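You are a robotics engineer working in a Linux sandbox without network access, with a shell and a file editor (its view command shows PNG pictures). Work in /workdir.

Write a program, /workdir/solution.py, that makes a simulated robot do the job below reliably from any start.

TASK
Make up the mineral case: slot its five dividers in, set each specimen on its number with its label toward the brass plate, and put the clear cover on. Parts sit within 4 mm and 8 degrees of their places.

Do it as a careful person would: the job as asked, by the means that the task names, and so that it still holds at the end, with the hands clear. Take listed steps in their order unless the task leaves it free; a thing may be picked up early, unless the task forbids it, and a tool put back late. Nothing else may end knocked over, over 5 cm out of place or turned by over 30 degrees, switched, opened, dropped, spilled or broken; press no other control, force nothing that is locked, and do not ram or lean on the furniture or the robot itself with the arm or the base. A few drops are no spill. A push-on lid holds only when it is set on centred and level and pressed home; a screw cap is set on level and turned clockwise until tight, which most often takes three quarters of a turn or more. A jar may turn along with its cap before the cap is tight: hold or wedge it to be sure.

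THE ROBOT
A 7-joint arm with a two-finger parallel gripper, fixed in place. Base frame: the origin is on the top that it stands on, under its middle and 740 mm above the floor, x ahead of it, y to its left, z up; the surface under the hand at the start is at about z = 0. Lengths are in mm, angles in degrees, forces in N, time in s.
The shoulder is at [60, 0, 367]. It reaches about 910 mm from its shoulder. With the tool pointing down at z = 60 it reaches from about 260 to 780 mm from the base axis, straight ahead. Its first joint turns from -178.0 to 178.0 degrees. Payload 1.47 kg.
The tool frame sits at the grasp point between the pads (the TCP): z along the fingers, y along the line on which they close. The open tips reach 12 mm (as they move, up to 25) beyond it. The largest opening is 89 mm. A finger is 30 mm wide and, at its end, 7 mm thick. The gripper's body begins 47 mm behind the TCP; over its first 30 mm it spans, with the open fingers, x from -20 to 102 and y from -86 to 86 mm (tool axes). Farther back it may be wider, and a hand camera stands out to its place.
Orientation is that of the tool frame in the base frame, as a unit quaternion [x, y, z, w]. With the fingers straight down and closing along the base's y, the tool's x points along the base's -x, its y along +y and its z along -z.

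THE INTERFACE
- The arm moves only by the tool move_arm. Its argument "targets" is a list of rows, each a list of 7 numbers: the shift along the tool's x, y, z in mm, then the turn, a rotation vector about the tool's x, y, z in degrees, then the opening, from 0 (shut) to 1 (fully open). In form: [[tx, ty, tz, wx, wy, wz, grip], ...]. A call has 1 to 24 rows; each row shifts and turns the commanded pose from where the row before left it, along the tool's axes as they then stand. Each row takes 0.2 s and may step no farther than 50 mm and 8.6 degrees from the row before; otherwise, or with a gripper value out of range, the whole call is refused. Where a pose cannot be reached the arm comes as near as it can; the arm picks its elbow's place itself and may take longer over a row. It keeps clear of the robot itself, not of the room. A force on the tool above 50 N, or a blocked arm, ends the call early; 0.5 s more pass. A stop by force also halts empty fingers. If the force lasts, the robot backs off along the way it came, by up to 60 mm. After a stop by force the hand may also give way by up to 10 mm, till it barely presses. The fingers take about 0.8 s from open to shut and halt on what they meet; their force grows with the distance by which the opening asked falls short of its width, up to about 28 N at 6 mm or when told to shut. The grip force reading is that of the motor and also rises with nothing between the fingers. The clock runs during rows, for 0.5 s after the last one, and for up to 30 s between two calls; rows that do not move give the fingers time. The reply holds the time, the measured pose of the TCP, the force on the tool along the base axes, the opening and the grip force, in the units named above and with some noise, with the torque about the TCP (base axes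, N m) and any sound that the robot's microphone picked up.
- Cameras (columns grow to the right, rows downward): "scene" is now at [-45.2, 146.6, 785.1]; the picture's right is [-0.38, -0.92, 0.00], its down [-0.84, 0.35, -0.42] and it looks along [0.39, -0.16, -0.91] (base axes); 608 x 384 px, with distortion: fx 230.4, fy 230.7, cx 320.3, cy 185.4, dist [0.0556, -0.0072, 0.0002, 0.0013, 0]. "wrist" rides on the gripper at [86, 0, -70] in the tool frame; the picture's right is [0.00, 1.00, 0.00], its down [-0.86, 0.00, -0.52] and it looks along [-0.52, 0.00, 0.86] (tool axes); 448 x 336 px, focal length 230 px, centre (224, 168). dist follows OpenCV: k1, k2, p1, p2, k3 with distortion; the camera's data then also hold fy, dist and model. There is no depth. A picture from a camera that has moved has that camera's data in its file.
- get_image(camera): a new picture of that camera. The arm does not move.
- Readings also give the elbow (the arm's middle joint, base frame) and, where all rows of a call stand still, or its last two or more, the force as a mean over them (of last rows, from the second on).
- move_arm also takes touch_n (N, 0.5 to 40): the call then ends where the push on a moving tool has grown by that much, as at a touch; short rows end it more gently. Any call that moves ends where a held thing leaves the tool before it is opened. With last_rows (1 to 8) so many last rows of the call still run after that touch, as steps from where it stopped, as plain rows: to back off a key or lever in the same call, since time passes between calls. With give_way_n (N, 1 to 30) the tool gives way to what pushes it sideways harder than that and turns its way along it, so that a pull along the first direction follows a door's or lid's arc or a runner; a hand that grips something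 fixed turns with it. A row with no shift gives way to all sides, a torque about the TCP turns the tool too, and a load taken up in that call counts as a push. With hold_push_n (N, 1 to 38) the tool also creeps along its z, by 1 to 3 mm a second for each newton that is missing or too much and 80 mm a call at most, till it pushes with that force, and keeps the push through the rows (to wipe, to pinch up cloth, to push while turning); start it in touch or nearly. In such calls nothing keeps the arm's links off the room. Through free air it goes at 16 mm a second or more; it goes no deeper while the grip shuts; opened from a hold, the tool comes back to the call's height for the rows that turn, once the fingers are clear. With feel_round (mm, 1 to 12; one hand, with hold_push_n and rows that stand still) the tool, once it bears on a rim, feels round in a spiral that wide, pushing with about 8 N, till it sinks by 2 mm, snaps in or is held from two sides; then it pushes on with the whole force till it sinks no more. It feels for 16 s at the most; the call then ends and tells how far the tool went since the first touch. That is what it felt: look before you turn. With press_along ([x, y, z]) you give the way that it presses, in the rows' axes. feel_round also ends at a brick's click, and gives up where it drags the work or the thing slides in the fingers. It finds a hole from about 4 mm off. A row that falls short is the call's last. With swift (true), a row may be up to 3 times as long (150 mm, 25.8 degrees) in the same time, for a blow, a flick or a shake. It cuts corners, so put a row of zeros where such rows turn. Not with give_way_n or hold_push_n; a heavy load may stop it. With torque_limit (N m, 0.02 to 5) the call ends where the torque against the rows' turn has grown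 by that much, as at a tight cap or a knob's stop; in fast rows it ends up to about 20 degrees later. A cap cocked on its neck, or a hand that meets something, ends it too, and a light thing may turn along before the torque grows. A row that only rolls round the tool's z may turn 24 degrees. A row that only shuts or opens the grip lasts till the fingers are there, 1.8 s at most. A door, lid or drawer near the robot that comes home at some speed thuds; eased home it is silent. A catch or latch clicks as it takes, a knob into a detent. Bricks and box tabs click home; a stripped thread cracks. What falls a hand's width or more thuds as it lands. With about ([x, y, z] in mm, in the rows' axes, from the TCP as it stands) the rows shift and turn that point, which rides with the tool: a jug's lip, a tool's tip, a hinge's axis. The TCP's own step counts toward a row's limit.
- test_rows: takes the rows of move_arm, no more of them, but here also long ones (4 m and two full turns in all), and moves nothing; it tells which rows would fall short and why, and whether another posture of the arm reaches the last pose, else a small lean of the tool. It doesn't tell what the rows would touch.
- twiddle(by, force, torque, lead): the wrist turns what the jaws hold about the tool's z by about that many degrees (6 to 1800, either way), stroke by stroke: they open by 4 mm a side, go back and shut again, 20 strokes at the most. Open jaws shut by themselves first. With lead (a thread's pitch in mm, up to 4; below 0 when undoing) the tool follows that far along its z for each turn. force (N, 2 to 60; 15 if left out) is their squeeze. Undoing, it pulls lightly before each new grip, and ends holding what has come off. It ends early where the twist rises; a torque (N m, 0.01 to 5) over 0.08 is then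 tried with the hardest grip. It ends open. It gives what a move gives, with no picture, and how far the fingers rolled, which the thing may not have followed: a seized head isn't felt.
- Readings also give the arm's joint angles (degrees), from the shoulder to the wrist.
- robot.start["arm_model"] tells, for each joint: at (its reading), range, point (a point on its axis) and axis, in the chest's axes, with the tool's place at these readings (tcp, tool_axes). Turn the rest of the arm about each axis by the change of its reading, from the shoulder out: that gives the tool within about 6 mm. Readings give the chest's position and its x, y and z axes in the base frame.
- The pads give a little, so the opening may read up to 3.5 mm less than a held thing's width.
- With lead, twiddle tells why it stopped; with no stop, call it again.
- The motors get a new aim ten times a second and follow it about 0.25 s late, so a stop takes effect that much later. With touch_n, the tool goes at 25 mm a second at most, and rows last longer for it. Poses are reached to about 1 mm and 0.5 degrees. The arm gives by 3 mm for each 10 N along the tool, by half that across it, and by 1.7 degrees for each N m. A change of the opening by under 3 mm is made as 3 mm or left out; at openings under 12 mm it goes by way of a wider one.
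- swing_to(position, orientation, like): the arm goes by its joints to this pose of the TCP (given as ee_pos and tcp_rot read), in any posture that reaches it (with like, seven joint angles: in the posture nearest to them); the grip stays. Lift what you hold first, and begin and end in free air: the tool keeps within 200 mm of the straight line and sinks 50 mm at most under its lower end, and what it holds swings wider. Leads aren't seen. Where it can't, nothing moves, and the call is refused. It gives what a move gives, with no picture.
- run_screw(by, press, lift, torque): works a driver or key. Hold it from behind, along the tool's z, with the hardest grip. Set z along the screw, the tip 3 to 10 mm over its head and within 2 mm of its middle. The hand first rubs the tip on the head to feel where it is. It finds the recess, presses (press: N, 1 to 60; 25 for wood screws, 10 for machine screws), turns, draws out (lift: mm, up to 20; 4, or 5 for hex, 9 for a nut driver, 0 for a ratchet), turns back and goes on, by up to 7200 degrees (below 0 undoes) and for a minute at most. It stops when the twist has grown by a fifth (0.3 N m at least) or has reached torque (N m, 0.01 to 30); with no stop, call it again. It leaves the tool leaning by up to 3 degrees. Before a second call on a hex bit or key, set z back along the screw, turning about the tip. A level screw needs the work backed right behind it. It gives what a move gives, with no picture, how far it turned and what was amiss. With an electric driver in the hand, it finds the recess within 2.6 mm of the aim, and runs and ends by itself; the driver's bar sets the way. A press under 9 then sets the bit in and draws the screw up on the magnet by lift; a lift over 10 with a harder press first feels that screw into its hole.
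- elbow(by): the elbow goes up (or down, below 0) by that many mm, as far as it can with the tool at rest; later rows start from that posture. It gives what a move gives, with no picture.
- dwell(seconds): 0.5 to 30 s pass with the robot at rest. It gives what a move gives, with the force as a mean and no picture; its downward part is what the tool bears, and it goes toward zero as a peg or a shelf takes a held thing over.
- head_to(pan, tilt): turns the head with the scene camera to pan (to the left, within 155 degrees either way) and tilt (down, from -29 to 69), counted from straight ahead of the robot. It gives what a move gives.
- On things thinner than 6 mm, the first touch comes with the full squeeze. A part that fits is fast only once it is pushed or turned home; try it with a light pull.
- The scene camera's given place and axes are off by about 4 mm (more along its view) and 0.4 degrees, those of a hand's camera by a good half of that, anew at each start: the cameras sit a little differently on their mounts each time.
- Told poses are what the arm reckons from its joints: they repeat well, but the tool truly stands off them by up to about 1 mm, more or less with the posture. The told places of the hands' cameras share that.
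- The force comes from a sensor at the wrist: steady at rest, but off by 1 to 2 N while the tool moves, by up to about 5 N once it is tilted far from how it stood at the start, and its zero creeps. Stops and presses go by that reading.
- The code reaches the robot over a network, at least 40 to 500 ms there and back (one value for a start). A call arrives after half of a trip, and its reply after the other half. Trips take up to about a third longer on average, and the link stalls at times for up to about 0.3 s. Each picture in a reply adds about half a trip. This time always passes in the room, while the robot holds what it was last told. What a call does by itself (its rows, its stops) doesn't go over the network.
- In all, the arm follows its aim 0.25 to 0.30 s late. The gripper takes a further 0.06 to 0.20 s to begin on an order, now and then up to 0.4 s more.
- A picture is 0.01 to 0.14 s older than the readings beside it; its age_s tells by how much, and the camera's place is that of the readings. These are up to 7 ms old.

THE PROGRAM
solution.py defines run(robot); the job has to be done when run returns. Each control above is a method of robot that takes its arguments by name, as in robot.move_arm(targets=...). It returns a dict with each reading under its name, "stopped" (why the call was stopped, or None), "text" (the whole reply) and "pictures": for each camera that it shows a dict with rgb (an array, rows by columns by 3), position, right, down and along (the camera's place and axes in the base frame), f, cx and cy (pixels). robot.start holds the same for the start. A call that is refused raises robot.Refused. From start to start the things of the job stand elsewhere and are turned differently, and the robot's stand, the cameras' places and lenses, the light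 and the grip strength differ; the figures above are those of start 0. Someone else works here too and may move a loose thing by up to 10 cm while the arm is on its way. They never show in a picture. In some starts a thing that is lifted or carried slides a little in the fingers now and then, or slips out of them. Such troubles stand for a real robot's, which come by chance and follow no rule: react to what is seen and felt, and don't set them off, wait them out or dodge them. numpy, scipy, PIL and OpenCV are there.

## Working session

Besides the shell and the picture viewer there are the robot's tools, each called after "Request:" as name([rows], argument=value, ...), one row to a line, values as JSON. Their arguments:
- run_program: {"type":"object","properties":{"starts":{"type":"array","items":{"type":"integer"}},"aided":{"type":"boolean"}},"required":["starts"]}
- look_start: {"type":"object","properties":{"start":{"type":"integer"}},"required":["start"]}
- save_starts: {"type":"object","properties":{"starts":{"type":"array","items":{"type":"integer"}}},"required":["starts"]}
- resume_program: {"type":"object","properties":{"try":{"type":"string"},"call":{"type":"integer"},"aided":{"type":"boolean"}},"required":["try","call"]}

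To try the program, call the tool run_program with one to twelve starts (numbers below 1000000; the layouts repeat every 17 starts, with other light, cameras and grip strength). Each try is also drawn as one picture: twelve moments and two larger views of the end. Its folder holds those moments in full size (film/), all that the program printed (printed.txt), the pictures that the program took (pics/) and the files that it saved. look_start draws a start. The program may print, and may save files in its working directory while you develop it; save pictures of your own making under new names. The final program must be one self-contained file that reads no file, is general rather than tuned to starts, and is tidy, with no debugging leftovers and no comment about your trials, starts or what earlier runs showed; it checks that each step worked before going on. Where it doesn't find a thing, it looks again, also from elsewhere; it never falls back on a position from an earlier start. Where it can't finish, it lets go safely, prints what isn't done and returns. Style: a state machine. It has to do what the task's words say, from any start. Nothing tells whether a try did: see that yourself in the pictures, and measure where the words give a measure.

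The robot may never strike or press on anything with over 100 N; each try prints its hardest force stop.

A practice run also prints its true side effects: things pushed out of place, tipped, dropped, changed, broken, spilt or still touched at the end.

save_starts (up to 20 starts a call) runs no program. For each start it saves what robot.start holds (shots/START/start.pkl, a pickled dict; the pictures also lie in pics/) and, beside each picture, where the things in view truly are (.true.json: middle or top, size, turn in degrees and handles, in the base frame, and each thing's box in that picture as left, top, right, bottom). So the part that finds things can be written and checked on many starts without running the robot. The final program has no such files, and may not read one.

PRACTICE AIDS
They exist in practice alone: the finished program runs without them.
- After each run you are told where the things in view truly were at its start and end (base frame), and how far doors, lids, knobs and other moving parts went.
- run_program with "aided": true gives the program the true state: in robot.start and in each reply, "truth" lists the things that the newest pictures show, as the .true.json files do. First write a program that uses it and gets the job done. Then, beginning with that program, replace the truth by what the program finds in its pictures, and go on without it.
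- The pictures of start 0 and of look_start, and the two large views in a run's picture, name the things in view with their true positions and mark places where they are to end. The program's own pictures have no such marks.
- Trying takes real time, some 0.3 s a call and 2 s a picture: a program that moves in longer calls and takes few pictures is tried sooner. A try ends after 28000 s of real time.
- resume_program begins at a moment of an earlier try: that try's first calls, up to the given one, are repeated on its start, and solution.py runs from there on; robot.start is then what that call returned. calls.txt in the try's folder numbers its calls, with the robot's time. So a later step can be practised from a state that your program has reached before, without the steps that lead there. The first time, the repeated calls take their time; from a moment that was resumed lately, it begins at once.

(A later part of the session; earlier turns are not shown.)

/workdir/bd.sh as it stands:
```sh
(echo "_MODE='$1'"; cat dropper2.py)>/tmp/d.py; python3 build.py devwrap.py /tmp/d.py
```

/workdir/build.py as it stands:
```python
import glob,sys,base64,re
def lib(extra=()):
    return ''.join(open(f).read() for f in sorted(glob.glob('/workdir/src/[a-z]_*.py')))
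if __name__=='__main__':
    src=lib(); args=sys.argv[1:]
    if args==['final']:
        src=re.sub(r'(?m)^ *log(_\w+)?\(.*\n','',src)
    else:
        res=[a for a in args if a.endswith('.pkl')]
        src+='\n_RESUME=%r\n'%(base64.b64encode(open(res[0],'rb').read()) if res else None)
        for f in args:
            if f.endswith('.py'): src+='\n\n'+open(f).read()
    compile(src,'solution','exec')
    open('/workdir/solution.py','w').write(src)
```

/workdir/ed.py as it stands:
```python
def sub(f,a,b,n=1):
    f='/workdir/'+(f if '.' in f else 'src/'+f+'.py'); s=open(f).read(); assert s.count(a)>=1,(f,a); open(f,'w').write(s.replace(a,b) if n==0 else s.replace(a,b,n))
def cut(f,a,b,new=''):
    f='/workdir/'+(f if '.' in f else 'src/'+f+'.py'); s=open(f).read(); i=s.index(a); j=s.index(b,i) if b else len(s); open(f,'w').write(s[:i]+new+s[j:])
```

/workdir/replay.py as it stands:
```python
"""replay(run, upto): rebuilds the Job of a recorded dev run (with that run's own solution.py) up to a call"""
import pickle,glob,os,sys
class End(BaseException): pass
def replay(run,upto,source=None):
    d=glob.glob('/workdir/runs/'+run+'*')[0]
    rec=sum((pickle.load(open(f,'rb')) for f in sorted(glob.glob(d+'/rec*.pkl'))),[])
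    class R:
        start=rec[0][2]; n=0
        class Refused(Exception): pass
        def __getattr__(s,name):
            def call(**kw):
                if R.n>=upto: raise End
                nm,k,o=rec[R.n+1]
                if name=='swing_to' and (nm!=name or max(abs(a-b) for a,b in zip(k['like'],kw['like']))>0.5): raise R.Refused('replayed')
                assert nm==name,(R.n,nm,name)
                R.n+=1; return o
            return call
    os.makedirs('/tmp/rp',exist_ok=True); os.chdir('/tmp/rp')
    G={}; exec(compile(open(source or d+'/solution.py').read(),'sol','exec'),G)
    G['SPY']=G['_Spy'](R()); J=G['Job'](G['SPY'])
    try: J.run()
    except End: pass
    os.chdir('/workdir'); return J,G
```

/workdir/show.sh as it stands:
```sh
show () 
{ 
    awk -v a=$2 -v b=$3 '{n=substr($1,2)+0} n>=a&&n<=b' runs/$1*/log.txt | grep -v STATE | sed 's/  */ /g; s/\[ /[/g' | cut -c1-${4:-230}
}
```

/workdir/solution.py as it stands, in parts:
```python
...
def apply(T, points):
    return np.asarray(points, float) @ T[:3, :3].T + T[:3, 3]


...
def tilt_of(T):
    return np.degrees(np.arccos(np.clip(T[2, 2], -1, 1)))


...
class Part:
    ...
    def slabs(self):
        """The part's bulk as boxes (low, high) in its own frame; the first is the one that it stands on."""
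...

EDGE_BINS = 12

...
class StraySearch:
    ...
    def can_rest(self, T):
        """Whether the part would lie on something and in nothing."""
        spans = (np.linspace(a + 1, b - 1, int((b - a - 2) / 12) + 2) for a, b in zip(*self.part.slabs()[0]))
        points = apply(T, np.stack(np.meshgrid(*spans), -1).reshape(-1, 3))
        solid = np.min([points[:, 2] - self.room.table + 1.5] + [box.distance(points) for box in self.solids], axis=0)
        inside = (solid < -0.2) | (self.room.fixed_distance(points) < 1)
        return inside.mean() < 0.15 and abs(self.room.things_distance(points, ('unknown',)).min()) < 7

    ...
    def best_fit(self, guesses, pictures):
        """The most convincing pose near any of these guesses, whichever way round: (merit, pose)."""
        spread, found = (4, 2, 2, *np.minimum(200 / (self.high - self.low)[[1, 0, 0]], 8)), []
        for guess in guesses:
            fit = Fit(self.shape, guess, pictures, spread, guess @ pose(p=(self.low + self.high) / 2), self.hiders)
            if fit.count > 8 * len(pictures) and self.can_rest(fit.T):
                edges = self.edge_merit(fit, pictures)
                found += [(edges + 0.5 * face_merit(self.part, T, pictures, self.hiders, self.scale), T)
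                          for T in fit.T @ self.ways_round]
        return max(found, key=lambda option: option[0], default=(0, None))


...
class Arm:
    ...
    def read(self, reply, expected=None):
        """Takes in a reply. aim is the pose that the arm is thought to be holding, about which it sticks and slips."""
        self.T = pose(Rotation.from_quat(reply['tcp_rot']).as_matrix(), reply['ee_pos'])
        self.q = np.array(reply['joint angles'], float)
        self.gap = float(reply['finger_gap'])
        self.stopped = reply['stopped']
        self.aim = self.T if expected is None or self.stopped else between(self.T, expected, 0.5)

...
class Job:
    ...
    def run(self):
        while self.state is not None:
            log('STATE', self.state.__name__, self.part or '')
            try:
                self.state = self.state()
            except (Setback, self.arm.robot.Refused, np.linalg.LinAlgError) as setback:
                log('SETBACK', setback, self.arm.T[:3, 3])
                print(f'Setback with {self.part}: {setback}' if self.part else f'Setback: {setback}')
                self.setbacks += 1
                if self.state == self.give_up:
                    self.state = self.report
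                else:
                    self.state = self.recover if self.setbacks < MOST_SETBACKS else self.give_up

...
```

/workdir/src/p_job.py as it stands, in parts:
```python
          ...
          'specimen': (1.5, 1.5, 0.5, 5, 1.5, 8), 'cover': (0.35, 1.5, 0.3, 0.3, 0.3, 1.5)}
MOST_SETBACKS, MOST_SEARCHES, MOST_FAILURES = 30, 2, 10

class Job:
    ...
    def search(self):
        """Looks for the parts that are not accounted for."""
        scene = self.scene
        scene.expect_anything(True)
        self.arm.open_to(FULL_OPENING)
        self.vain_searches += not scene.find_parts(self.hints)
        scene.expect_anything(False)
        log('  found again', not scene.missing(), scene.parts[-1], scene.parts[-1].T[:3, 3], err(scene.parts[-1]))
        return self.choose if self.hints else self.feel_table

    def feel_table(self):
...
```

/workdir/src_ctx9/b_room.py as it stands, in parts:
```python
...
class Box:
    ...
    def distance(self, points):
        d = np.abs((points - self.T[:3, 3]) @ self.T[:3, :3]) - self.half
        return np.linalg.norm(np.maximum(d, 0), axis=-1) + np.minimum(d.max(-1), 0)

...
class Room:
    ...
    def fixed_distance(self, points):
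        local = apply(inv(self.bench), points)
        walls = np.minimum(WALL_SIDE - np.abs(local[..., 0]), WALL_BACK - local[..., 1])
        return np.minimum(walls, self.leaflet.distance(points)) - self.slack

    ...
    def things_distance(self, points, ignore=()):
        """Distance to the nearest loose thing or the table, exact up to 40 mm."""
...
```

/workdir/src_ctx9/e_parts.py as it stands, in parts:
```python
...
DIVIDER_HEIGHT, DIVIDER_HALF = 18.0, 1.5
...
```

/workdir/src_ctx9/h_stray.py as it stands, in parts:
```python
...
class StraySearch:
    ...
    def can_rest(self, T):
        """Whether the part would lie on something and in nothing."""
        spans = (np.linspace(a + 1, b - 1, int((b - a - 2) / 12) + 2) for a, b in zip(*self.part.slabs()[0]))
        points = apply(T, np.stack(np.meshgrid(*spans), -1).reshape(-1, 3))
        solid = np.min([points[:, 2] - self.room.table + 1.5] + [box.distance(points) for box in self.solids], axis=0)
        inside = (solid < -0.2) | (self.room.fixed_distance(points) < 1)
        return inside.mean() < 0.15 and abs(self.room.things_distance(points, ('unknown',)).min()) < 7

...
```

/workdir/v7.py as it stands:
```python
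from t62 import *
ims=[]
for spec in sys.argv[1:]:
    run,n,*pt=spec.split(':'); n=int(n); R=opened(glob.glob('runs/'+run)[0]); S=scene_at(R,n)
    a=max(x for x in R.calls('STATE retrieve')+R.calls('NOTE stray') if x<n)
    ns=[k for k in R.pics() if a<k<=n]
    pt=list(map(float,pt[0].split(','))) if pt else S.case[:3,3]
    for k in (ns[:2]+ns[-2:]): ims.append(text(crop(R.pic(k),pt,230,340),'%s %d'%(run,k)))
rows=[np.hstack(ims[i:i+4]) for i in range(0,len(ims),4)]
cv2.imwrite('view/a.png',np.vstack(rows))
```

```bash
cd /workdir && cat > t71.py <<'EOF'
import replay as rp, numpy as np
src=open('runs/044_start15/solution.py').read()
src=src.replace("            if fit.count > 8 * len(pictures) and self.can_rest(fit.T):\n","            if len(guesses)==1: DBG.append((self,fit,guess,pictures))\n            if fit.count > 8 * len(pictures) and self.can_rest(fit.T):\n").replace("EDGE_BINS = 12","EDGE_BINS = 12; DBG=[]")
open('/tmp/s.py','w').write(src)
J,G=rp.replay('044_start15',414,'/tmp/s.py'); globals().update({k:v for k,v in G.items() if k!='__name__'})
for X,fit,guess,P in G['DBG']:
  for T in (guess,fit.T):
    spans = (np.linspace(a + 1, b - 1, int((b - a - 2) / 12) + 2) for a, b in zip(*X.part.slabs()[0]))
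    points = apply(T, np.stack(np.meshgrid(*spans), -1).reshape(-1, 3))
    solid = np.min([points[:, 2] - X.room.table + 1.5] + [box.distance(points) for box in X.solids], axis=0)
    print(fit.count,len(P),round(fit.quality,2),T[:3,3],round(tilt_of(T)),(solid<-0.2).mean(),solid.min(),(X.room.fixed_distance(points) < 1).mean(),X.room.things_distance(points, ('unknown',)).min())
EOF
timeout 550 python3 t71.py; cat src/b_room.py | sed -n 1,110p
```

```text
# ---------------------------------------------------------------- keeping clear of things

OWN_MARGIN = 17.0       # what the arm keeps from the robot's own stand
ROOM_MARGIN = 12.0      # ... and from the walls and the leaflet
WALL_SIDE, WALL_BACK, BENCH_FRONT = 600.0, 378.0, -420.0    # from the middle of the mat
LEAFLET_FOOT, LEAFLET_SLOPE, LEAFLET_RATIO = 178.0, 61.5, 0.74
PEGS = [(x, y) for x in (-90, -30, 30, 90) for y in (65, 125)] + [(-100, 18), (100, 18)]    # the mat's divider stands


class Box:
    def __init__(self, T, low, high):
        low, high = np.asarray(low, float), np.asarray(high, float)
        self.T, self.half = T @ pose(p=(low + high) / 2), (high - low) / 2
        extent = np.abs(self.T[:3, :3]) @ self.half
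        self.low, self.high = self.T[:3, 3] - extent, self.T[:3, 3] + extent

    def distance(self, points):
        d = np.abs((points - self.T[:3, 3]) @ self.T[:3, :3]) - self.half
        return np.linalg.norm(np.maximum(d, 0), axis=-1) + np.minimum(d.max(-1), 0)

    def hides(self, eye, points):
        """Which points lie behind the box as seen from the eye."""
        back = inv(self.T)
        start = apply(back, eye)
        ray = apply(back, points) - start
        ray = np.where(np.abs(ray) < 1e-6, 1e-6, ray)
        a, b = (-self.half - start) / ray, (self.half - start) / ray
        enter, leave = np.minimum(a, b).max(-1), np.maximum(a, b).min(-1)
        return (enter < leave) & (enter < 1) & (leave > 0)


PLATE = Box(np.eye(4), (-135, -135, 70), (135, 195, 100))
COLUMN = Box(np.eye(4), (10, -55, 100), (110, 55, 420))


def post_distance(points, x, y, top, radius):
    above = np.maximum(points[..., 2] - top, 0)
    return np.sqrt((points[..., 0] - x) ** 2 + (points[..., 1] - y) ** 2 + above ** 2) - radius


def stand_distance(points):
    return np.minimum(PLATE.distance(points), post_distance(points, SHOULDER[0], 0, SHOULDER[2], 50))


def pole_distance(points):
    return post_distance(points, -100, 160, 850, 32)


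class Room:
    """The bench with its walls and leaflet, and the loose things on it as lists of boxes by name.

    slack is extra room left to the walls and the leaflet while their places are known only roughly.
    snags are the boxes of the divider stands, and of anything that has been felt but not seen.
    """

    def __init__(self, bench):
        self.bench, self.slack, self.things = bench, 60.0, {}
        self.snags = []
        self.set_leaflet(bench @ upright(0, LEAFLET_FOOT, 0), 420)

    @property
    def table(self):
        return self.bench[2, 3]

    def reset_snags(self):
        self.snags = [Box(self.bench @ upright(x, y, 0), (-9, -9, 0), (9, 9, 6)) for x, y in PEGS]

    def set_leaflet(self, foot, width):
        board = foot @ pose(rot(0, LEAFLET_SLOPE))
        self.leaflet = Box(board, (-width / 2, 0, -200), (width / 2, LEAFLET_RATIO * width, 0))

    def fixed_distance(self, points):
        local = apply(inv(self.bench), points)
        walls = np.minimum(WALL_SIDE - np.abs(local[..., 0]), WALL_BACK - local[..., 1])
        return np.minimum(walls, self.leaflet.distance(points)) - self.slack

    def on_bench(self, points, inset=0.0):
        """Which points lie over the open top of the bench."""
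        level = np.concatenate([points[..., :2], np.full(points.shape[:-1] + (1,), self.table + 5)], -1)
        return ((self.fixed_distance(level) + self.slack > inset) & (np.hypot(points[..., 0], points[..., 1]) > 115)
                & (apply(inv(self.bench), points)[..., 1] > BENCH_FRONT + inset))

    def things_distance(self, points, ignore=()):
        """Distance to the nearest loose thing or the table, exact up to 40 mm."""
        nearest = points[..., 2] - self.table
        low = nearest < 125
        close = points[low]
        if len(close):
            best, first, last = nearest[low], close.min(0) - 40, close.max(0) + 40
            for name, boxes in [('snags', self.snags), *self.things.items()]:
                for box in () if name in ignore else boxes:
                    if (box.low < last).all() and (box.high > first).all():
                        best = np.minimum(best, box.distance(close))
            nearest[low] = best
        return nearest

    def solids(self, around, reach):
        """The boxes near a point that things fill entirely."""
        return [box for name, boxes in self.things.items() if name != 'unknown'
                for box in (boxes if name == 'case' else boxes[:1]) if box.distance(around) < reach]

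    def clearances(self, R, p, gap, margin, ignore=(), load=None):
        """Room to spare round the hand and its load at tool poses: to fixed things, and over margin to loose ones."""
        spheres = hand_spheres(round(gap * 2) / 2)
        points = np.einsum('nij,mj->nmi', R, spheres[:, :3]) + p[:, None]
        own = np.minimum(stand_distance(points), pole_distance(points)) - OWN_MARGIN
        fixed = (np.minimum(own, self.fixed_distance(points) - ROOM_MARGIN) - spheres[:, 3]).min(1)
        loose = (self.things_distance(points, ignore) - spheres[:, 3]).min(1)Traceback (most recent call last):
  File "/workdir/t71.py", line 5, in <module>
    J,G=rp.replay('044_start15',414,'/tmp/s.py'); globals().update({k:v for k,v in G.items() if k!='__name__'})
        ~~~~~~~~~^^^^^^^^^^^^^^^^^^^^^^^^^^^^^^^
  File "/workdir/replay.py", line 21, in replay
    try: J.run()
         ~~~~~^^
  File "sol", line 2293, in run
  File "sol", line 2749, in give_up
  File "sol", line 1788, in feel
  File "sol", line 1781, in go
  File "sol", line 2776, in call
  File "/workdir/replay.py", line 15, in call
    assert nm==name,(R.n,nm,name)
           ^^^^^^^^
AssertionError: (79, 'swing_to', 'move_arm')
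```

```bash
cd /workdir && sed -i "s/J=G\['Job'\](G\['SPY'\])/J=G.get('Dropper',G['Job'])(G['SPY'])/" replay.py && timeout 570 python3 t71.py 2>&1 | grep -v Setback | tail
```

```text
291 7 0.65 [388.2 122.6  10.4] 100 0.0 1.2482176420207747 0.0 -1.01782916844801
291 7 0.65 [388.3 122.6  10.2] 100 0.0 1.0838564456781814 0.0 -1.0318231307842112
289 7 0.73 [  94.9 -336.4   -7. ] 0 0.0 2.382307725384547 0.0 0.882307725384547
289 7 0.73 [  94.6 -336.1   -6.9] 1 0.0 2.623143748028049 0.0 1.123143748028049
273 7 0.75 [303.7   1.   26.6] 0 0.0 22.573342771425423 0.0 0.5830704170262333
273 7 0.75 [303.9   1.   26.8] 0 0.0 22.791051116025137 0.0 0.7911657701057653
280 7 0.73 [346.7 331.7  -7.4] 0 0.0 2.0810584820138587 0.0 0.5810584820138587
280 7 0.73 [346.5 331.6  -7.2] 0 0.0 2.225765827278078 0.0 0.725765827278078
184 7 0.81 [311.4 179.9  -0.5] 5 0.13333333333333333 -2.6526586112688655 0.0 -2.6526586112688655
184 7 0.81 [311.7 180.3  -1. ] 16 0.4666666666666667 -2.310108925498629 0.0 -2.310108925498629
```

```bash
cd /workdir && cat > e_.py <<'EOF'
from ed import *
sub('h_stray','''        """Whether the part would lie on something and in nothing."""''','''        """Whether the part would lie on something, in nothing, and not just where another divider is."""''')
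sub('h_stray','''        solid = np.min([points[:, 2] - self.room.table + 1.5]''','''        if any(box.distance(points).max() < 4 for box in self.solids if box.half.min() <= DIVIDER_HALF):
            return False
        solid = np.min([points[:, 2] - self.room.table + 1.5]''')
sub('p_job',"MOST_SETBACKS, MOST_SEARCHES, MOST_FAILURES = 30, 2, 10","MOST_SETBACKS, MOST_SEARCHES, MOST_FAILURES = 30, 3, 10")
sub('p_job',"""        return self.choose if self.hints else self.feel_table
""","""        if not self.hints:
            return self.feel_table
        return self.retrieve if scene.lost and self.vain_searches == 1 else self.choose
""")
EOF
python3 e_.py && python3 build.py devwrap.py && grep -n "lost" src/*.py | cut -c1-170
```

```text
src/n_scene.py:24:        self.parts, self.lost = [], []
src/n_scene.py:42:            self.lost.append(part)
src/n_scene.py:325:        records = [other for other in self.lost
src/n_scene.py:330:            self.lost.remove(record)
src/n_scene.py:365:        """Looks around a spot for a lost part, which may be seated, standing or fallen; returns whether it is there."""
src/n_scene.py:394:        """Takes a lost part back as seated; one that had been put there before needs no further check."""
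src/p_job.py:76:        return self.retrieve if scene.lost and self.vain_searches == 1 else self.choose
src/p_job.py:401:        """Looks for lost parts where they were last known to be; after a search in vain, farther around too."""
src/p_job.py:405:        for part in scene.lost[:]:
src/p_job.py:409:            while spots and part in scene.lost:
```

```bash
cd /workdir && sed -i 's/return self.retrieve if scene.lost and self.vain_searches == 1/return self.retrieve if scene.missing() and self.vain_searches == 1/' src/p_job.py && . ./show.sh; show 044_start25 470 645 170 | grep -E "stray|RIGHT|reached|closed|SETB|dragged"; grep felt runs/044_start25/log.txt; sed -n '524,529p;546,551p' runs/044_start25/trace.txt | cut -c1-200
```

```text
[473] NOTE stray a short divider 1.28 (array([506.9, -32.8, -8. ]), 90, array([0.1, -0.3, -0. , -0. , 89.8, 90. ]))
[473] plan a short divider RIGHT (np.float64(-0.0), 0) 0 18.00 90.00 7.48
[477] reached [0.3 0.4 2.7] [0.7 0. -1.6] stopped in row 18: the force on the tool changed by as much as was asked; the commanded pose now lies on the row's line, as far 
[478] closed 18.00 18.00 [0.9 0.1 -0.3]
[480] SETBACK the held thing left the tool; the commanded pose is now the measured one [352.7 -144.3 87.9]
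[497] NOTE stray a short divider 1.22 (array([345.4, -144.4, 3.7]), 78, array([-0.1, 0.2, -0.5, 5.1, 77.9, 77. ]))
[497] plan a short divider RIGHT (np.float64(-0.0), 0) 0 18.00 90.00 10.17
[501] reached [-0.2 1.5 1.9] [0.4 0.3 -1.6] stopped in row 18: the force on the tool changed by as much as was asked; the commanded pose now lies on the row's line, as fa
[502] closed 18.00 18.00 [0.4 1.2 4.3]
[505] SETBACK the held thing left the tool; the commanded pose is now the measured one [100.8 -278.5 107.5]
[523] NOTE stray a short divider 1.30 (array([88.7, -272.3, -8.1]), 89, array([0.6, -0.3, -0. , 0.3, 89.4, 90. ]))
[523] plan a short divider RIGHT (np.float64(-0.0), 0) 0 18.00 90.00 8.46
[527] reached [0.2 0.2 -1.2] [0.6 -0.1 -1.9] stopped in row 16: the force on the tool changed by as much as was asked; the commanded pose now lies on the row's line, as f
[528] closed 0.00 18.00 [0.7 -0.1 -1.8]
[528] SETBACK the fingers have not shut on it [89.8 -263.6 19.3]
[545] NOTE stray a short divider 1.28 (array([88.8, -272.4, -7.8]), 90, array([0.7, -0.4, 0.2, 0.4, 89.8, 90. ]))
[545] plan a short divider RIGHT (np.float64(-0.0), 0) 0 18.00 90.00 8.48
[549] reached [0. -0.3 -1.4] [0.5 0.1 -0.1] stopped in row 16: the force on the tool changed by as much as was asked; the commanded pose now lies on the row's line, as fa
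[550] closed 0.00 18.00 [0.3 0.2 -2. ]
[550] SETBACK the fingers have not shut on it [89.6 -263.7 19.4]
[567] NOTE stray a short divider 1.17 (array([88.6, -272.3, -8.2]), 90, array([0.5, -0.3, -0.2, 0.4, 89.8, 90. ]))
[567] plan a short divider RIGHT (np.float64(-8.0), 0) 0 18.00 90.00 9.67
[571] reached [0.2 0.2 -2.1] [0.4 0.3 -2.4] stopped in row 15: the force on the tool changed by as much as was asked; the commanded pose now lies on the row's line, as fa
[572] closed 0.00 18.00 [0.3 0.2 -2.4]
[572] SETBACK the fingers have not shut on it [97.6 -264.4 20.1]
[589] NOTE stray a short divider 1.26 (array([88.6, -272.4, -8. ]), 90, array([0.5, -0.4, 0.1, 0.3, 89.7, 90. ]))
[594] NOTE dragged [-27.8 -0.5 0.3] [2.1 0.9 4.4]
[612] NOTE stray a short divider 1.27 (array([67.1, -273. , -8.1]), 89, array([0.1, -0. , -0.1, -0.2, 89.5, 90. ]))
[612] plan a short divider RIGHT (np.float64(-18.0), 0) 0 18.00 90.00 15.08
[616] reached [-0.2 0. -1.5] [0. 0.3 -2.1] stopped in row 14: the force on the tool changed by as much as was asked; the commanded pose now lies on the row's line, as far
[617] closed 0.00 18.00 [0.2 0.3 -2.1]
[617] SETBACK the fingers have not shut on it [85.6 -266.2 19.8]
[634] NOTE stray a short divider 1.34 (array([-14.9, -259.3, -8.1]), 90, array([0. , -0.4, -0.1, 0.2, 90. , 90. ]))
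[634] plan a short divider RIGHT (np.float64(-8.0), 0) 0 18.00 90.00 9.50
[638] reached [-0.2 -0.4 2.8] [-0.2 0.4 -1.2] stopped in row 18: the force on the tool changed by as much as was asked; the commanded pose now lies on the row's line, as 
[639] closed 18.00 18.00 [0.1 0.9 -0.8]
[69] felt -9.09 seen -9.23 [ 0.   0.  -0.2] 17.70
521 get_image taken
522 swing_to 911.9 [89.7, -284.9, 92.5] q [-82, 8, -2, 153, 3, 34, 2] F [0.6, 0.1, -1.9] [0.08, 0.09, 0.02] gap 88.4 0.1  
523 get_image taken
524 move_arm 914.1 [89.6, -285.0, 92.4] q [-82, 8, -3, 153, 4, 34, 2] F [0.8, 0.0, -2.0] [0.1, 0.11, 0.03] gap 32.3 0.1  
525 swing_to 916.7 [89.5, -264.0, 73.4] q [-81, 6, -2, 169, 3, 6, -80] F [0.4, 0.0, -2.2] [0.02, 0.06, 0.01] gap 32.3 0.0  
526 move_arm 919.6 [89.8, -264.1, 32.3] q [-84, 19, 1, 166, 4, -4, -81] F [0.6, 0.0, -2.0] [0.02, 0.09, 0.0] gap 32.3 0.0  
543 get_image taken
544 swing_to 950.8 [101.3, -270.3, 93.4] q [-59, 1, -22, 166, -12, 17, 141] F [0.4, 0.1, -2.1] [0.01, 0.09, 0.01] gap 88.7 0.1  
545 get_image taken
546 move_arm 953.0 [101.3, -270.2, 93.2] q [-59, 1, -22, 166, -12, 17, 140] F [0.4, 0.2, -2.0] [-0.01, 0.09, 0.01] gap 32.0 0.1  
547 swing_to 954.8 [89.6, -263.9, 72.8] q [-73, 6, -8, 169, 7, 6, 97] F [0.4, 0.2, -2.0] [-0.01, 0.08, 0.0] gap 32.0 0.0  
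548 move_arm 957.8 [89.7, -263.6, 32.2] q [-85, 19, 5, 166, 14, -6, 92] F [0.5, 0.0, -1.9] [0.01, 0.09, 0.0] gap 32.0 0.1  
```

```bash
cd /workdir && python3 v7.py 044_start25:523:89,-264,-8
```

```text
(no output)
```

View /workdir/view/a.png

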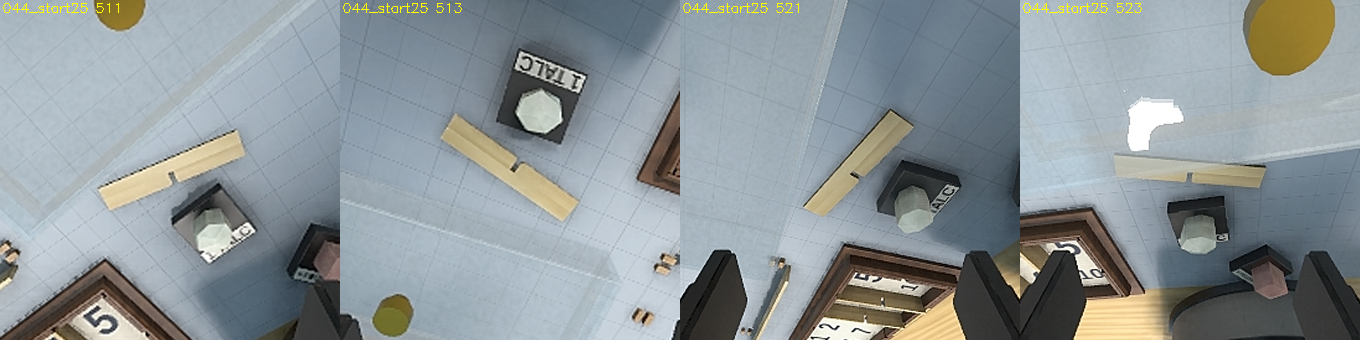

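```bash
cd /workdir && bash bd.sh B
```

```text
(no output)
```

Request:
run_program(starts=[1,5,10,11,7,13], aided=true)

```text
start 1: the program ran to its end; ended at 1719 s after 997 calls; force stops 1, the hardest at 50 N; side effects: none; picture: runs/045_start1/film.png
truly, at the start (base frame, mm): mineral case middle [257.0, -208.0, 2.0], turned -89.0 degrees; short divider middle [420.0, -83.0, 2.0], turned -15.0 degrees; short divider middle [432.0, -183.0, 2.0], turned 1.0 degrees; short divider middle [424.0, -261.0, 2.0], turned -2.0 degrees; short divider middle [435.0, -303.0, 2.0], turned 1.0 degrees; long divider middle [355.0, -215.0, 2.0], turned -89.0 degrees; talc specimen middle [168.0, -421.0, 11.0], turned -14.0 degrees; gypsum specimen middle [371.0, 131.0, 11.0], turned 92.0 degrees; calcite specimen middle [173.0, -570.0, 10.0], turned -110.0 degrees; fluorite specimen middle [341.0, 322.0, 10.0], turned 69.0 degrees; apatite specimen middle [200.0, 17.0, 11.0], turned 176.0 degrees; feldspar specimen middle [393.0, -376.0, 11.0], turned 83.0 degrees; quartz specimen middle [382.0, 25.0, 12.0], turned 62.0 degrees; topaz specimen middle [416.0, 238.0, 12.0], turned 140.0 degrees; corundum specimen middle [300.0, 1.0, 11.0], turned -78.0 degrees; diamond specimen middle [517.0, 71.0, 9.0], turned -5.0 degrees
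truly, at the end (base frame, mm): mineral case middle [257.0, -208.0, 2.0], turned -89.0 degrees; short divider middle [261.0, -136.0, 8.0], turned -179.0 degrees; short divider middle [262.0, -184.0, 8.0], turned 1.0 degrees; short divider middle [263.0, -232.0, 8.0], turned 1.0 degrees; short divider middle [264.0, -280.0, 8.0], turned 1.0 degrees; long divider middle [263.0, -208.0, 8.0], turned -89.0 degrees; talc specimen middle [286.0, -112.0, 17.0], turned -90.0 degrees; gypsum specimen middle [286.0, -160.0, 17.0], turned -89.0 degrees; calcite specimen middle [288.0, -208.0, 16.0], turned -89.0 degrees; fluorite specimen middle [288.0, -256.0, 16.0], turned -88.0 degrees; apatite specimen middle [289.0, -303.0, 17.0], turned -88.0 degrees; feldspar specimen middle [238.0, -113.0, 17.0], turned -89.0 degrees; quartz specimen middle [238.0, -161.0, 18.0], turned -89.0 degrees; topaz specimen middle [239.0, -209.0, 18.0], turned -89.0 degrees; corundum specimen middle [241.0, -256.0, 17.0], turned -90.0 degrees; diamond specimen middle [241.0, -305.0, 15.0], turned -89.0 degrees
Setback with specimen 9 (corundum): dropped
Setback with specimen 3 (calcite): dropped
Setback with specimen 4 (fluorite): dropped
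Setback with specimen 10 (diamond): dropped
Setback with specimen 5 (apatite): dropped
Setback with the cover: dropped
The case is made up.

start 5: the program ran to its end; ended at 1996 s after 775 calls; force stops 0; side effects: none; picture: runs/045_start5/film.png
truly, at the start (base frame, mm): mineral case middle [321.0, -166.0, 8.0], turned -45.0 degrees; short divider middle [433.0, 33.0, 8.0], turned 31.0 degrees; short divider middle [464.0, -18.0, 8.0], turned 31.0 degrees; short divider middle [495.0, -69.0, 8.0], turned 31.0 degrees; short divider middle [527.0, -120.0, 8.0], turned 31.0 degrees; long divider middle [413.0, -84.0, 8.0], turned -59.0 degrees; talc specimen middle [496.0, -501.0, 17.0], turned 147.0 degrees; gypsum specimen middle [214.0, 24.0, 17.0], turned 83.0 degrees; calcite specimen middle [575.0, -191.0, 16.0], turned -18.0 degrees; fluorite specimen middle [381.0, 258.0, 16.0], turned 44.0 degrees; apatite specimen middle [400.0, 65.0, 17.0], turned 128.0 degrees; feldspar specimen middle [377.0, -502.0, 17.0], turned 96.0 degrees; quartz specimen middle [363.0, 156.0, 18.0], turned -60.0 degrees; topaz specimen middle [157.0, -40.0, 18.0], turned -154.0 degrees; corundum specimen middle [297.0, 56.0, 17.0], turned -136.0 degrees; diamond specimen middle [183.0, 107.0, 16.0], turned 80.0 degrees
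truly, at the end (base frame, mm): mineral case middle [321.0, -166.0, 8.0], turned -45.0 degrees; short divider middle [376.0, -213.0, 14.0], turned -135.0 degrees; short divider middle [275.0, -112.0, 14.0], turned 45.0 degrees; short divider middle [309.0, -145.0, 14.0], turned 45.0 degrees; short divider middle [342.0, -179.0, 14.0], turned 45.0 degrees; long divider middle [325.0, -162.0, 14.0], turned -45.0 degrees; talc specimen middle [276.0, -78.0, 23.0], turned -45.0 degrees; gypsum specimen middle [309.0, -111.0, 23.0], turned -45.0 degrees; calcite specimen middle [208.0, -169.0, 21.0], turned -97.0 degrees; fluorite specimen middle [381.0, 258.0, 16.0], turned 44.0 degrees; apatite specimen middle [400.0, 65.0, 17.0], turned 128.0 degrees; feldspar specimen middle [242.0, -111.0, 23.0], turned -45.0 degrees; quartz specimen middle [276.0, -145.0, 24.0], turned -45.0 degrees; topaz specimen middle [310.0, -179.0, 24.0], turned -45.0 degrees; corundum specimen middle [297.0, 56.0, 17.0], turned -136.0 degrees; diamond specimen middle [183.0, 107.0, 16.0], turned 80.0 degrees
Setback with a short divider: stopped in row 6: the held thing left the tool; the commanded pose is now the measured one
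Setback with a short divider: the arm was blocked (hand on something outside); the commanded pose is now the measured one
Setback with a short divider: the fingers have not shut on it
Setback with specimen 3 (calcite): dropped
Setback: the case is gone
Setback: the case is gone
Setback: the case is gone
Setback: the case is gone
Setback: the case is gone
Setback: the case is gone
Setback: the case is gone
Setback: the case is gone
Setback: the case is gone
Setback: the case is gone
Setback: the case is gone
Setback: the case is gone
Setback: the case is gone
Setback: the case is gone
Setback: the case is gone
Setback: the case is gone
Setback: the case is gone
Setback: the case is gone
Setback: the case is gone
Setback: the case is gone
Setback: the case is gone
Setback: the case is gone
Setback: the case is gone
Setback: the case is gone
Setback: the case is gone
Setback: the case is gone
Not done: specimens (5 not in place), cover (1 not in place)

start 10: the program ran to its end; ended at 1576 s after 909 calls; force stops 0; side effects: none; picture: runs/045_start10/film.png
truly, at the start (base frame, mm): mineral case middle [334.0, 63.0, 4.0], turned -138.0 degrees; short divider middle [550.0, -34.0, 3.0], turned -43.0 degrees; short divider middle [510.0, -77.0, 3.0], turned -43.0 degrees; short divider middle [470.0, -122.0, 3.0], turned -43.0 degrees; short divider middle [430.0, -165.0, 3.0], turned -43.0 degrees; long divider middle [396.0, -41.0, 3.0], turned -132.0 degrees; talc specimen middle [247.0, -127.0, 12.0], turned 52.0 degrees; gypsum specimen middle [641.0, 266.0, 12.0], turned -129.0 degrees; fluorite specimen middle [449.0, 301.0, 11.0], turned 37.0 degrees; apatite specimen middle [548.0, 103.0, 12.0], turned 5.0 degrees; feldspar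 specimen middle [165.0, -47.0, 12.0], turned 133.0 degrees; quartz specimen middle [516.0, 369.0, 13.0], turned 146.0 degrees; topaz specimen middle [620.0, 36.0, 13.0], turned 19.0 degrees; corundum specimen middle [568.0, 192.0, 12.0], turned 136.0 degrees; diamond specimen middle [751.0, 192.0, 11.0], turned -157.0 degrees; case cover middle [269.0, -322.0, 27.0], turned -117.0 degrees
truly, at the end (base frame, mm): mineral case middle [334.0, 63.0, 4.0], turned -138.0 degrees; short divider middle [390.0, 107.0, 9.0], turned -48.0 degrees; short divider middle [355.0, 75.0, 9.0], turned -48.0 degrees; short divider middle [320.0, 43.0, 9.0], turned -48.0 degrees; short divider middle [285.0, 11.0, 9.0], turned 132.0 degrees; long divider middle [337.0, 59.0, 9.0], turned -138.0 degrees; talc specimen middle [424.0, 105.0, 18.0], turned -138.0 degrees; gypsum specimen middle [389.0, 72.0, 18.0], turned -137.0 degrees; calcite specimen middle [355.0, 42.0, 17.0], turned -138.0 degrees; fluorite specimen middle [317.0, 10.0, 17.0], turned -137.0 degrees; apatite specimen middle [285.0, -23.0, 18.0], turned -138.0 degrees; feldspar specimen middle [393.0, 141.0, 18.0], turned -138.0 degrees; quartz specimen middle [356.0, 109.0, 19.0], turned -138.0 degrees; topaz specimen middle [321.0, 76.0, 19.0], turned -138.0 degrees; corundum specimen middle [286.0, 43.0, 18.0], turned -138.0 degrees; diamond specimen middle [251.0, 12.0, 17.0], turned -138.0 degrees
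Setback with a short divider: stopped in row 5: the held thing left the tool; the commanded pose is now the measured one
Setback with specimen 3 (calcite): dropped
Setback with specimen 7 (quartz): dropped
Setback with specimen 2 (gypsum): dropped
Setback with specimen 6 (feldspar): stopped in row 5: the held thing left the tool; the commanded pose is now the measured one
Setback with specimen 6 (feldspar): dropped
Setback with specimen 1 (talc): dropped
Setback with the cover: dropped
The case is made up.

start 11: the program ran to its end; ended at 2196 s after 1045 calls; force stops 0; side effects: none; picture: runs/045_start11/film.png
truly, at the start (base frame, mm): mineral case middle [168.0, 282.0, 6.0], turned -83.0 degrees; short divider middle [336.0, 391.0, 6.0], turned 8.0 degrees; short divider middle [350.0, 324.0, 6.0], turned 7.0 degrees; short divider middle [357.0, 284.0, 6.0], turned 9.0 degrees; short divider middle [352.0, 238.0, 6.0], turned 9.0 degrees; long divider middle [275.0, 302.0, 6.0], turned -81.0 degrees; talc specimen middle [292.0, 74.0, 15.0], turned 11.0 degrees; gypsum specimen middle [233.0, 678.0, 15.0], turned 93.0 degrees; calcite specimen middle [289.0, -92.0, 14.0], turned 85.0 degrees; fluorite specimen middle [162.0, 702.0, 14.0], turned -152.0 degrees; apatite specimen middle [-62.0, 478.0, 15.0], turned -159.0 degrees; feldspar specimen middle [387.0, 146.0, 15.0], turned -97.0 degrees; quartz specimen middle [236.0, 546.0, 16.0], turned -117.0 degrees; topaz specimen middle [383.0, 607.0, 16.0], turned -25.0 degrees; corundum specimen middle [-33.0, 380.0, 15.0], turned -156.0 degrees; diamond specimen middle [313.0, 447.0, 14.0], turned -84.0 degrees
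truly, at the end (base frame, mm): mineral case middle [195.0, 283.0, 6.0], turned -84.0 degrees; short divider middle [192.0, 356.0, 12.0], turned 6.0 degrees; short divider middle [198.0, 308.0, 12.0], turned 6.0 degrees; short divider middle [203.0, 261.0, 12.0], turned 6.0 degrees; short divider middle [208.0, 213.0, 12.0], turned 6.0 degrees; long divider middle [201.0, 284.0, 12.0], turned -84.0 degrees; talc specimen middle [215.0, 383.0, 21.0], turned -83.0 degrees; gypsum specimen middle [220.0, 334.0, 21.0], turned -84.0 degrees; calcite specimen middle [225.0, 287.0, 20.0], turned -84.0 degrees; fluorite specimen middle [231.0, 239.0, 20.0], turned -84.0 degrees; apatite specimen middle [235.0, 191.0, 21.0], turned -84.0 degrees; feldspar specimen middle [166.0, 376.0, 21.0], turned -84.0 degrees; quartz specimen middle [171.0, 330.0, 22.0], turned -84.0 degrees; topaz specimen middle [176.0, 282.0, 22.0], turned -84.0 degrees; corundum specimen middle [183.0, 235.0, 21.0], turned -84.0 degrees; diamond specimen middle [187.0, 186.0, 20.0], turned -82.0 degrees
Setback with specimen 3 (calcite): dropped
Setback with specimen 7 (quartz): dropped
Setback with specimen 2 (gypsum): dropped
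Setback with specimen 6 (feldspar): dropped
Setback with specimen 1 (talc): dropped
Setback with the cover: dropped
The case is made up.

start 7: the program ran to its end; ended at 1286 s after 819 calls; force stops 0; side effects: none; picture: runs/045_start7/film.png
truly, at the start (base frame, mm): mineral case middle [312.0, 36.0, 5.0], turned -145.0 degrees; short divider middle [513.0, -32.0, 5.0], turned -31.0 degrees; short divider middle [471.0, -96.0, 5.0], turned -41.0 degrees; short divider middle [361.0, -197.0, 5.0], turned -55.0 degrees; short divider middle [377.0, -144.0, 5.0], turned -67.0 degrees; long divider middle [489.0, 42.0, 5.0], turned -133.0 degrees; gypsum specimen middle [579.0, 36.0, 14.0], turned -103.0 degrees; fluorite specimen middle [461.0, 268.0, 13.0], turned -140.0 degrees; apatite specimen middle [637.0, 117.0, 14.0], turned -175.0 degrees; feldspar specimen middle [174.0, -110.0, 14.0], turned -13.0 degrees; quartz specimen middle [483.0, 355.0, 15.0], turned -28.0 degrees; topaz specimen middle [578.0, 269.0, 15.0], turned -74.0 degrees; corundum specimen middle [768.0, -73.0, 14.0], turned -115.0 degrees; diamond specimen middle [736.0, 161.0, 13.0], turned -24.0 degrees; case cover middle [226.0, -321.0, 29.0], turned -140.0 degrees; mineral leaflet middle [577.0, -254.0, 119.0], turned -139.0 degrees
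truly, at the end (base frame, mm): mineral case middle [313.0, 36.0, 5.0], turned -145.0 degrees; short divider middle [335.0, 44.0, 11.0], turned -55.0 degrees; short divider middle [296.0, 17.0, 11.0], turned -55.0 degrees; short divider middle [375.0, 73.0, 11.0], turned -55.0 degrees; short divider middle [257.0, -11.0, 11.0], turned -55.0 degrees; long divider middle [316.0, 30.0, 11.0], turned -145.0 degrees; talc specimen middle [408.0, 67.0, 20.0], turned -144.0 degrees; gypsum specimen middle [368.0, 39.0, 20.0], turned -144.0 degrees; calcite specimen middle [330.0, 11.0, 19.0], turned -144.0 degrees; fluorite specimen middle [291.0, -18.0, 19.0], turned -145.0 degrees; apatite specimen middle [252.0, -45.0, 20.0], turned -144.0 degrees; feldspar specimen middle [380.0, 105.0, 20.0], turned -145.0 degrees; quartz specimen middle [341.0, 76.0, 21.0], turned -145.0 degrees; topaz specimen middle [303.0, 50.0, 21.0], turned -145.0 degrees; corundum specimen middle [263.0, 22.0, 20.0], turned -146.0 degrees; diamond specimen middle [224.0, -7.0, 19.0], turned -145.0 degrees
Setback with a long divider: stopped in row 6: the held thing left the tool; the commanded pose is now the measured one
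Setback with specimen 3 (calcite): dropped
Setback with specimen 7 (quartz): dropped
Setback with specimen 2 (gypsum): dropped
Setback with specimen 6 (feldspar): dropped
Setback with specimen 1 (talc): dropped
Setback with the cover: the held thing left the tool; the commanded pose is now the measured one
The case is made up.

start 13: the program ran to its end; ended at 1581 s after 964 calls; force stops 0; side effects: none; picture: runs/045_start13/film.png
truly, at the start (base frame, mm): mineral case middle [297.0, -159.0, 3.0], turned -53.0 degrees; short divider middle [322.0, 57.0, 2.0], turned 19.0 degrees; short divider middle [439.0, 42.0, 2.0], turned 65.0 degrees; short divider middle [470.0, -53.0, 2.0], turned 44.0 degrees; short divider middle [538.0, -171.0, 2.0], turned 30.0 degrees; long divider middle [396.0, -100.0, 2.0], turned -59.0 degrees; talc specimen middle [366.0, -346.0, 12.0], turned 21.0 degrees; gypsum specimen middle [305.0, 344.0, 12.0], turned 165.0 degrees; calcite specimen middle [545.0, -450.0, 10.0], turned 51.0 degrees; fluorite specimen middle [212.0, 256.0, 10.0], turned -94.0 degrees; apatite specimen middle [164.0, -9.0, 12.0], turned -69.0 degrees; feldspar specimen middle [427.0, -438.0, 12.0], turned 47.0 degrees; quartz specimen middle [406.0, 102.0, 13.0], turned -144.0 degrees; topaz specimen middle [332.0, 203.0, 12.0], turned 95.0 degrees; corundum specimen middle [456.0, 187.0, 11.0], turned 156.0 degrees; diamond specimen middle [136.0, 331.0, 10.0], turned -14.0 degrees
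truly, at the end (base frame, mm): mineral case middle [298.0, -158.0, 3.0], turned -53.0 degrees; short divider middle [259.0, -97.0, 8.0], turned 37.0 degrees; short divider middle [345.0, -213.0, 8.0], turned 37.0 degrees; short divider middle [288.0, -136.0, 8.0], turned 37.0 degrees; short divider middle [316.0, -174.0, 8.0], turned 37.0 degrees; long divider middle [302.0, -155.0, 8.0], turned -53.0 degrees; talc specimen middle [264.0, -64.0, 18.0], turned -54.0 degrees; gypsum specimen middle [292.0, -103.0, 18.0], turned -53.0 degrees; calcite specimen middle [322.0, -140.0, 16.0], turned -53.0 degrees; fluorite specimen middle [350.0, -179.0, 16.0], turned -53.0 degrees; apatite specimen middle [379.0, -219.0, 18.0], turned -53.0 degrees; feldspar specimen middle [226.0, -92.0, 18.0], turned -54.0 degrees; quartz specimen middle [252.0, -130.0, 19.0], turned -53.0 degrees; topaz specimen middle [283.0, -168.0, 18.0], turned -53.0 degrees; corundum specimen middle [311.0, -206.0, 17.0], turned -53.0 degrees; diamond specimen middle [341.0, -247.0, 16.0], turned -53.0 degrees
Setback with a short divider: it has left the fingers
Setback with specimen 7 (quartz): stopped in row 6: the held thing left the tool; the commanded pose is now the measured one
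Setback with specimen 3 (calcite): dropped
Setback with specimen 9 (corundum): dropped
Setback with specimen 4 (fluorite): dropped
Setback with specimen 10 (diamond): dropped
Setback with specimen 5 (apatite): dropped
Setback with the cover: dropped
The case is made up.
```

```bash
cd /workdir && python3 rv2.py 045_start1 | cut -c1-260 | head -36; . ./show.sh; grep -n "SETBACK" runs/045_start5/log.txt | head -6 | cut -c1-150; grep -E "stopped|force" runs/045_start1/trace.txt | grep -v "changed by as much" | cut -c1-250
```

```text
== runs/045_start1 <63 found again True a short>
 307 drop case: [324 9 1.09 t23] grip(0,l10,w22,r0) [352 9 1.28 t0]
 388 drop topple: [405 3 1.28 t125] grip(0,l0,w42,r38) [434 3 1.28 t1]
 469 drop case: [486 4 1.12 t46] grip(0,l0,w42,r28) [514 4 1.29 t6] grip(0,l0,w22,r0) [542 4 1.21 t3]
 578 drop case: [595 10 1.32 t40] grip(0,l10,w23,r0) [623 10 1.34 t1]
 658 drop case: [669 5 0.65 t62 ERR50/t77] <830 found again False specim> [845 5 1.12 t78] grip(0,l0,w42,r28) [874 5 1.31 t1]
 918 drop case: [935 cover 1.07 t11] grip(0,l10,w21,r0) [963 cover 1.20 t0] <996 DONE ['the cover unseen'>
== runs/045_start10 <61 found again True a short> !75 left tool! [92 short 0.99 t1]
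 361 drop case: [380 3 1.14 t110] grip(0,l0,w12,r44) [409 3 1.12 t3]
 445 drop topple: [462 7 1.24 t123] grip(0,l0,w42,r38) [491 7 1.18 t2]
 526 drop case: [543 2 1.07 t17] grip(0,l10,w14,r0) [571 2 1.16 t1] !604 left tool! [621 6 1.08 t2]
 640 drop case: [657 6 1.09 t129] grip(0,l0,w42,r38) [687 6 1.07 t1]
 722 drop case: [739 1 0.92 t91] grip(0,l0,w12,r44) [770 1 1.31 t1]
 826 drop case: [843 cover 1.01 t6] grip(0,l0,w21,r0) [871 cover 0.95 t0] <905 DONE [('specimen 9 (coru>
== runs/045_start11 <67 found again True a short>
 301 drop case: [320 3 1.25 t54] grip(0,l0,w42,r28) [348 3 1.30 t2]
 383 drop topple: [400 7 1.29 t123] grip(0,l0,w42,r38) [430 7 1.29 t1]
 464 drop case: [481 2 0.32 t3 ERR51/t31] <644 found again False specim> [659 2 1.21 t30] grip(0,l10,w14,r0) [689 2 1.31 t1]
 725 drop case: [742 6 1.10 t35] grip(0,l20,w24,r0) [771 6 1.26 t0]
 806 drop case: [823 1 1.13 t121] grip(0,l0,w42,r38) [852 1 1.39 t1]
 896 drop case: [907 cover 0.59 t8] [923 cover 0.63 t25] [937 cover 0.56 t11] [951 cover 0.97 t12] grip(0,l10,w21,r0) [980 cover 0.79 t28] [994 cover 0.74 t25] [1010 cover 1.16 t0] <1044 DONE ['the cover unseen'>
== runs/045_start13 <65 found again True a short> !84 left tool! INSEAT !236 left tool! [253 7 1.39 t0]
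 345 drop case: [362 3 1.33 t36] grip(0,l0,w42,r28) [391 3 1.29 t2]
 426 drop topple: [443 9 1.28 t0]
 478 drop case: [495 4 1.21 t31] grip(0,l10,w22,r0) [524 4 1.33 t2]
 558 drop case: [575 10 1.34 t1]
 610 drop case: [627 5 1.35 t116] grip(0,l0,w42,r38) [656 5 1.33 t1]
 698 drop case: [715 cover 0.60 t27] <883 found again False specim> [899 cover 1.18 t12] grip(0,l10,w21,r0) [928 cover 1.22 t0] <963 DONE ['the cover unseen'>
91:[131] SETBACK stopped in row 6: the held thing left the tool; the commanded pose is now the measured one [432.2  33.3  80.2]
113:[184] SETBACK the arm was blocked (hand on something outside); the commanded pose is now the measured one [217.8 282.   68.1]
126:[214] SETBACK the fingers have not shut on it [245.5 371.   24.2]
339:[493] SETBACK dropped [ 345.7 -203.9  102.8]
542:[711] SETBACK the case is gone [-208.3   76.   161.2]
628:[713] SETBACK the case is gone [-208.3   76.   161.3]
657 move_arm 1084.2 [295.4, -187.0, 100.6] q [-31, 18, -3, 138, -8, 54, -9] F [0.9, 1.2, -0.4] [-0.17, 0.17, 0.1] gap 37.7 1.8 stopped in row 3: the force on the tool passed its limit at 50 N (the readings are from af 
```

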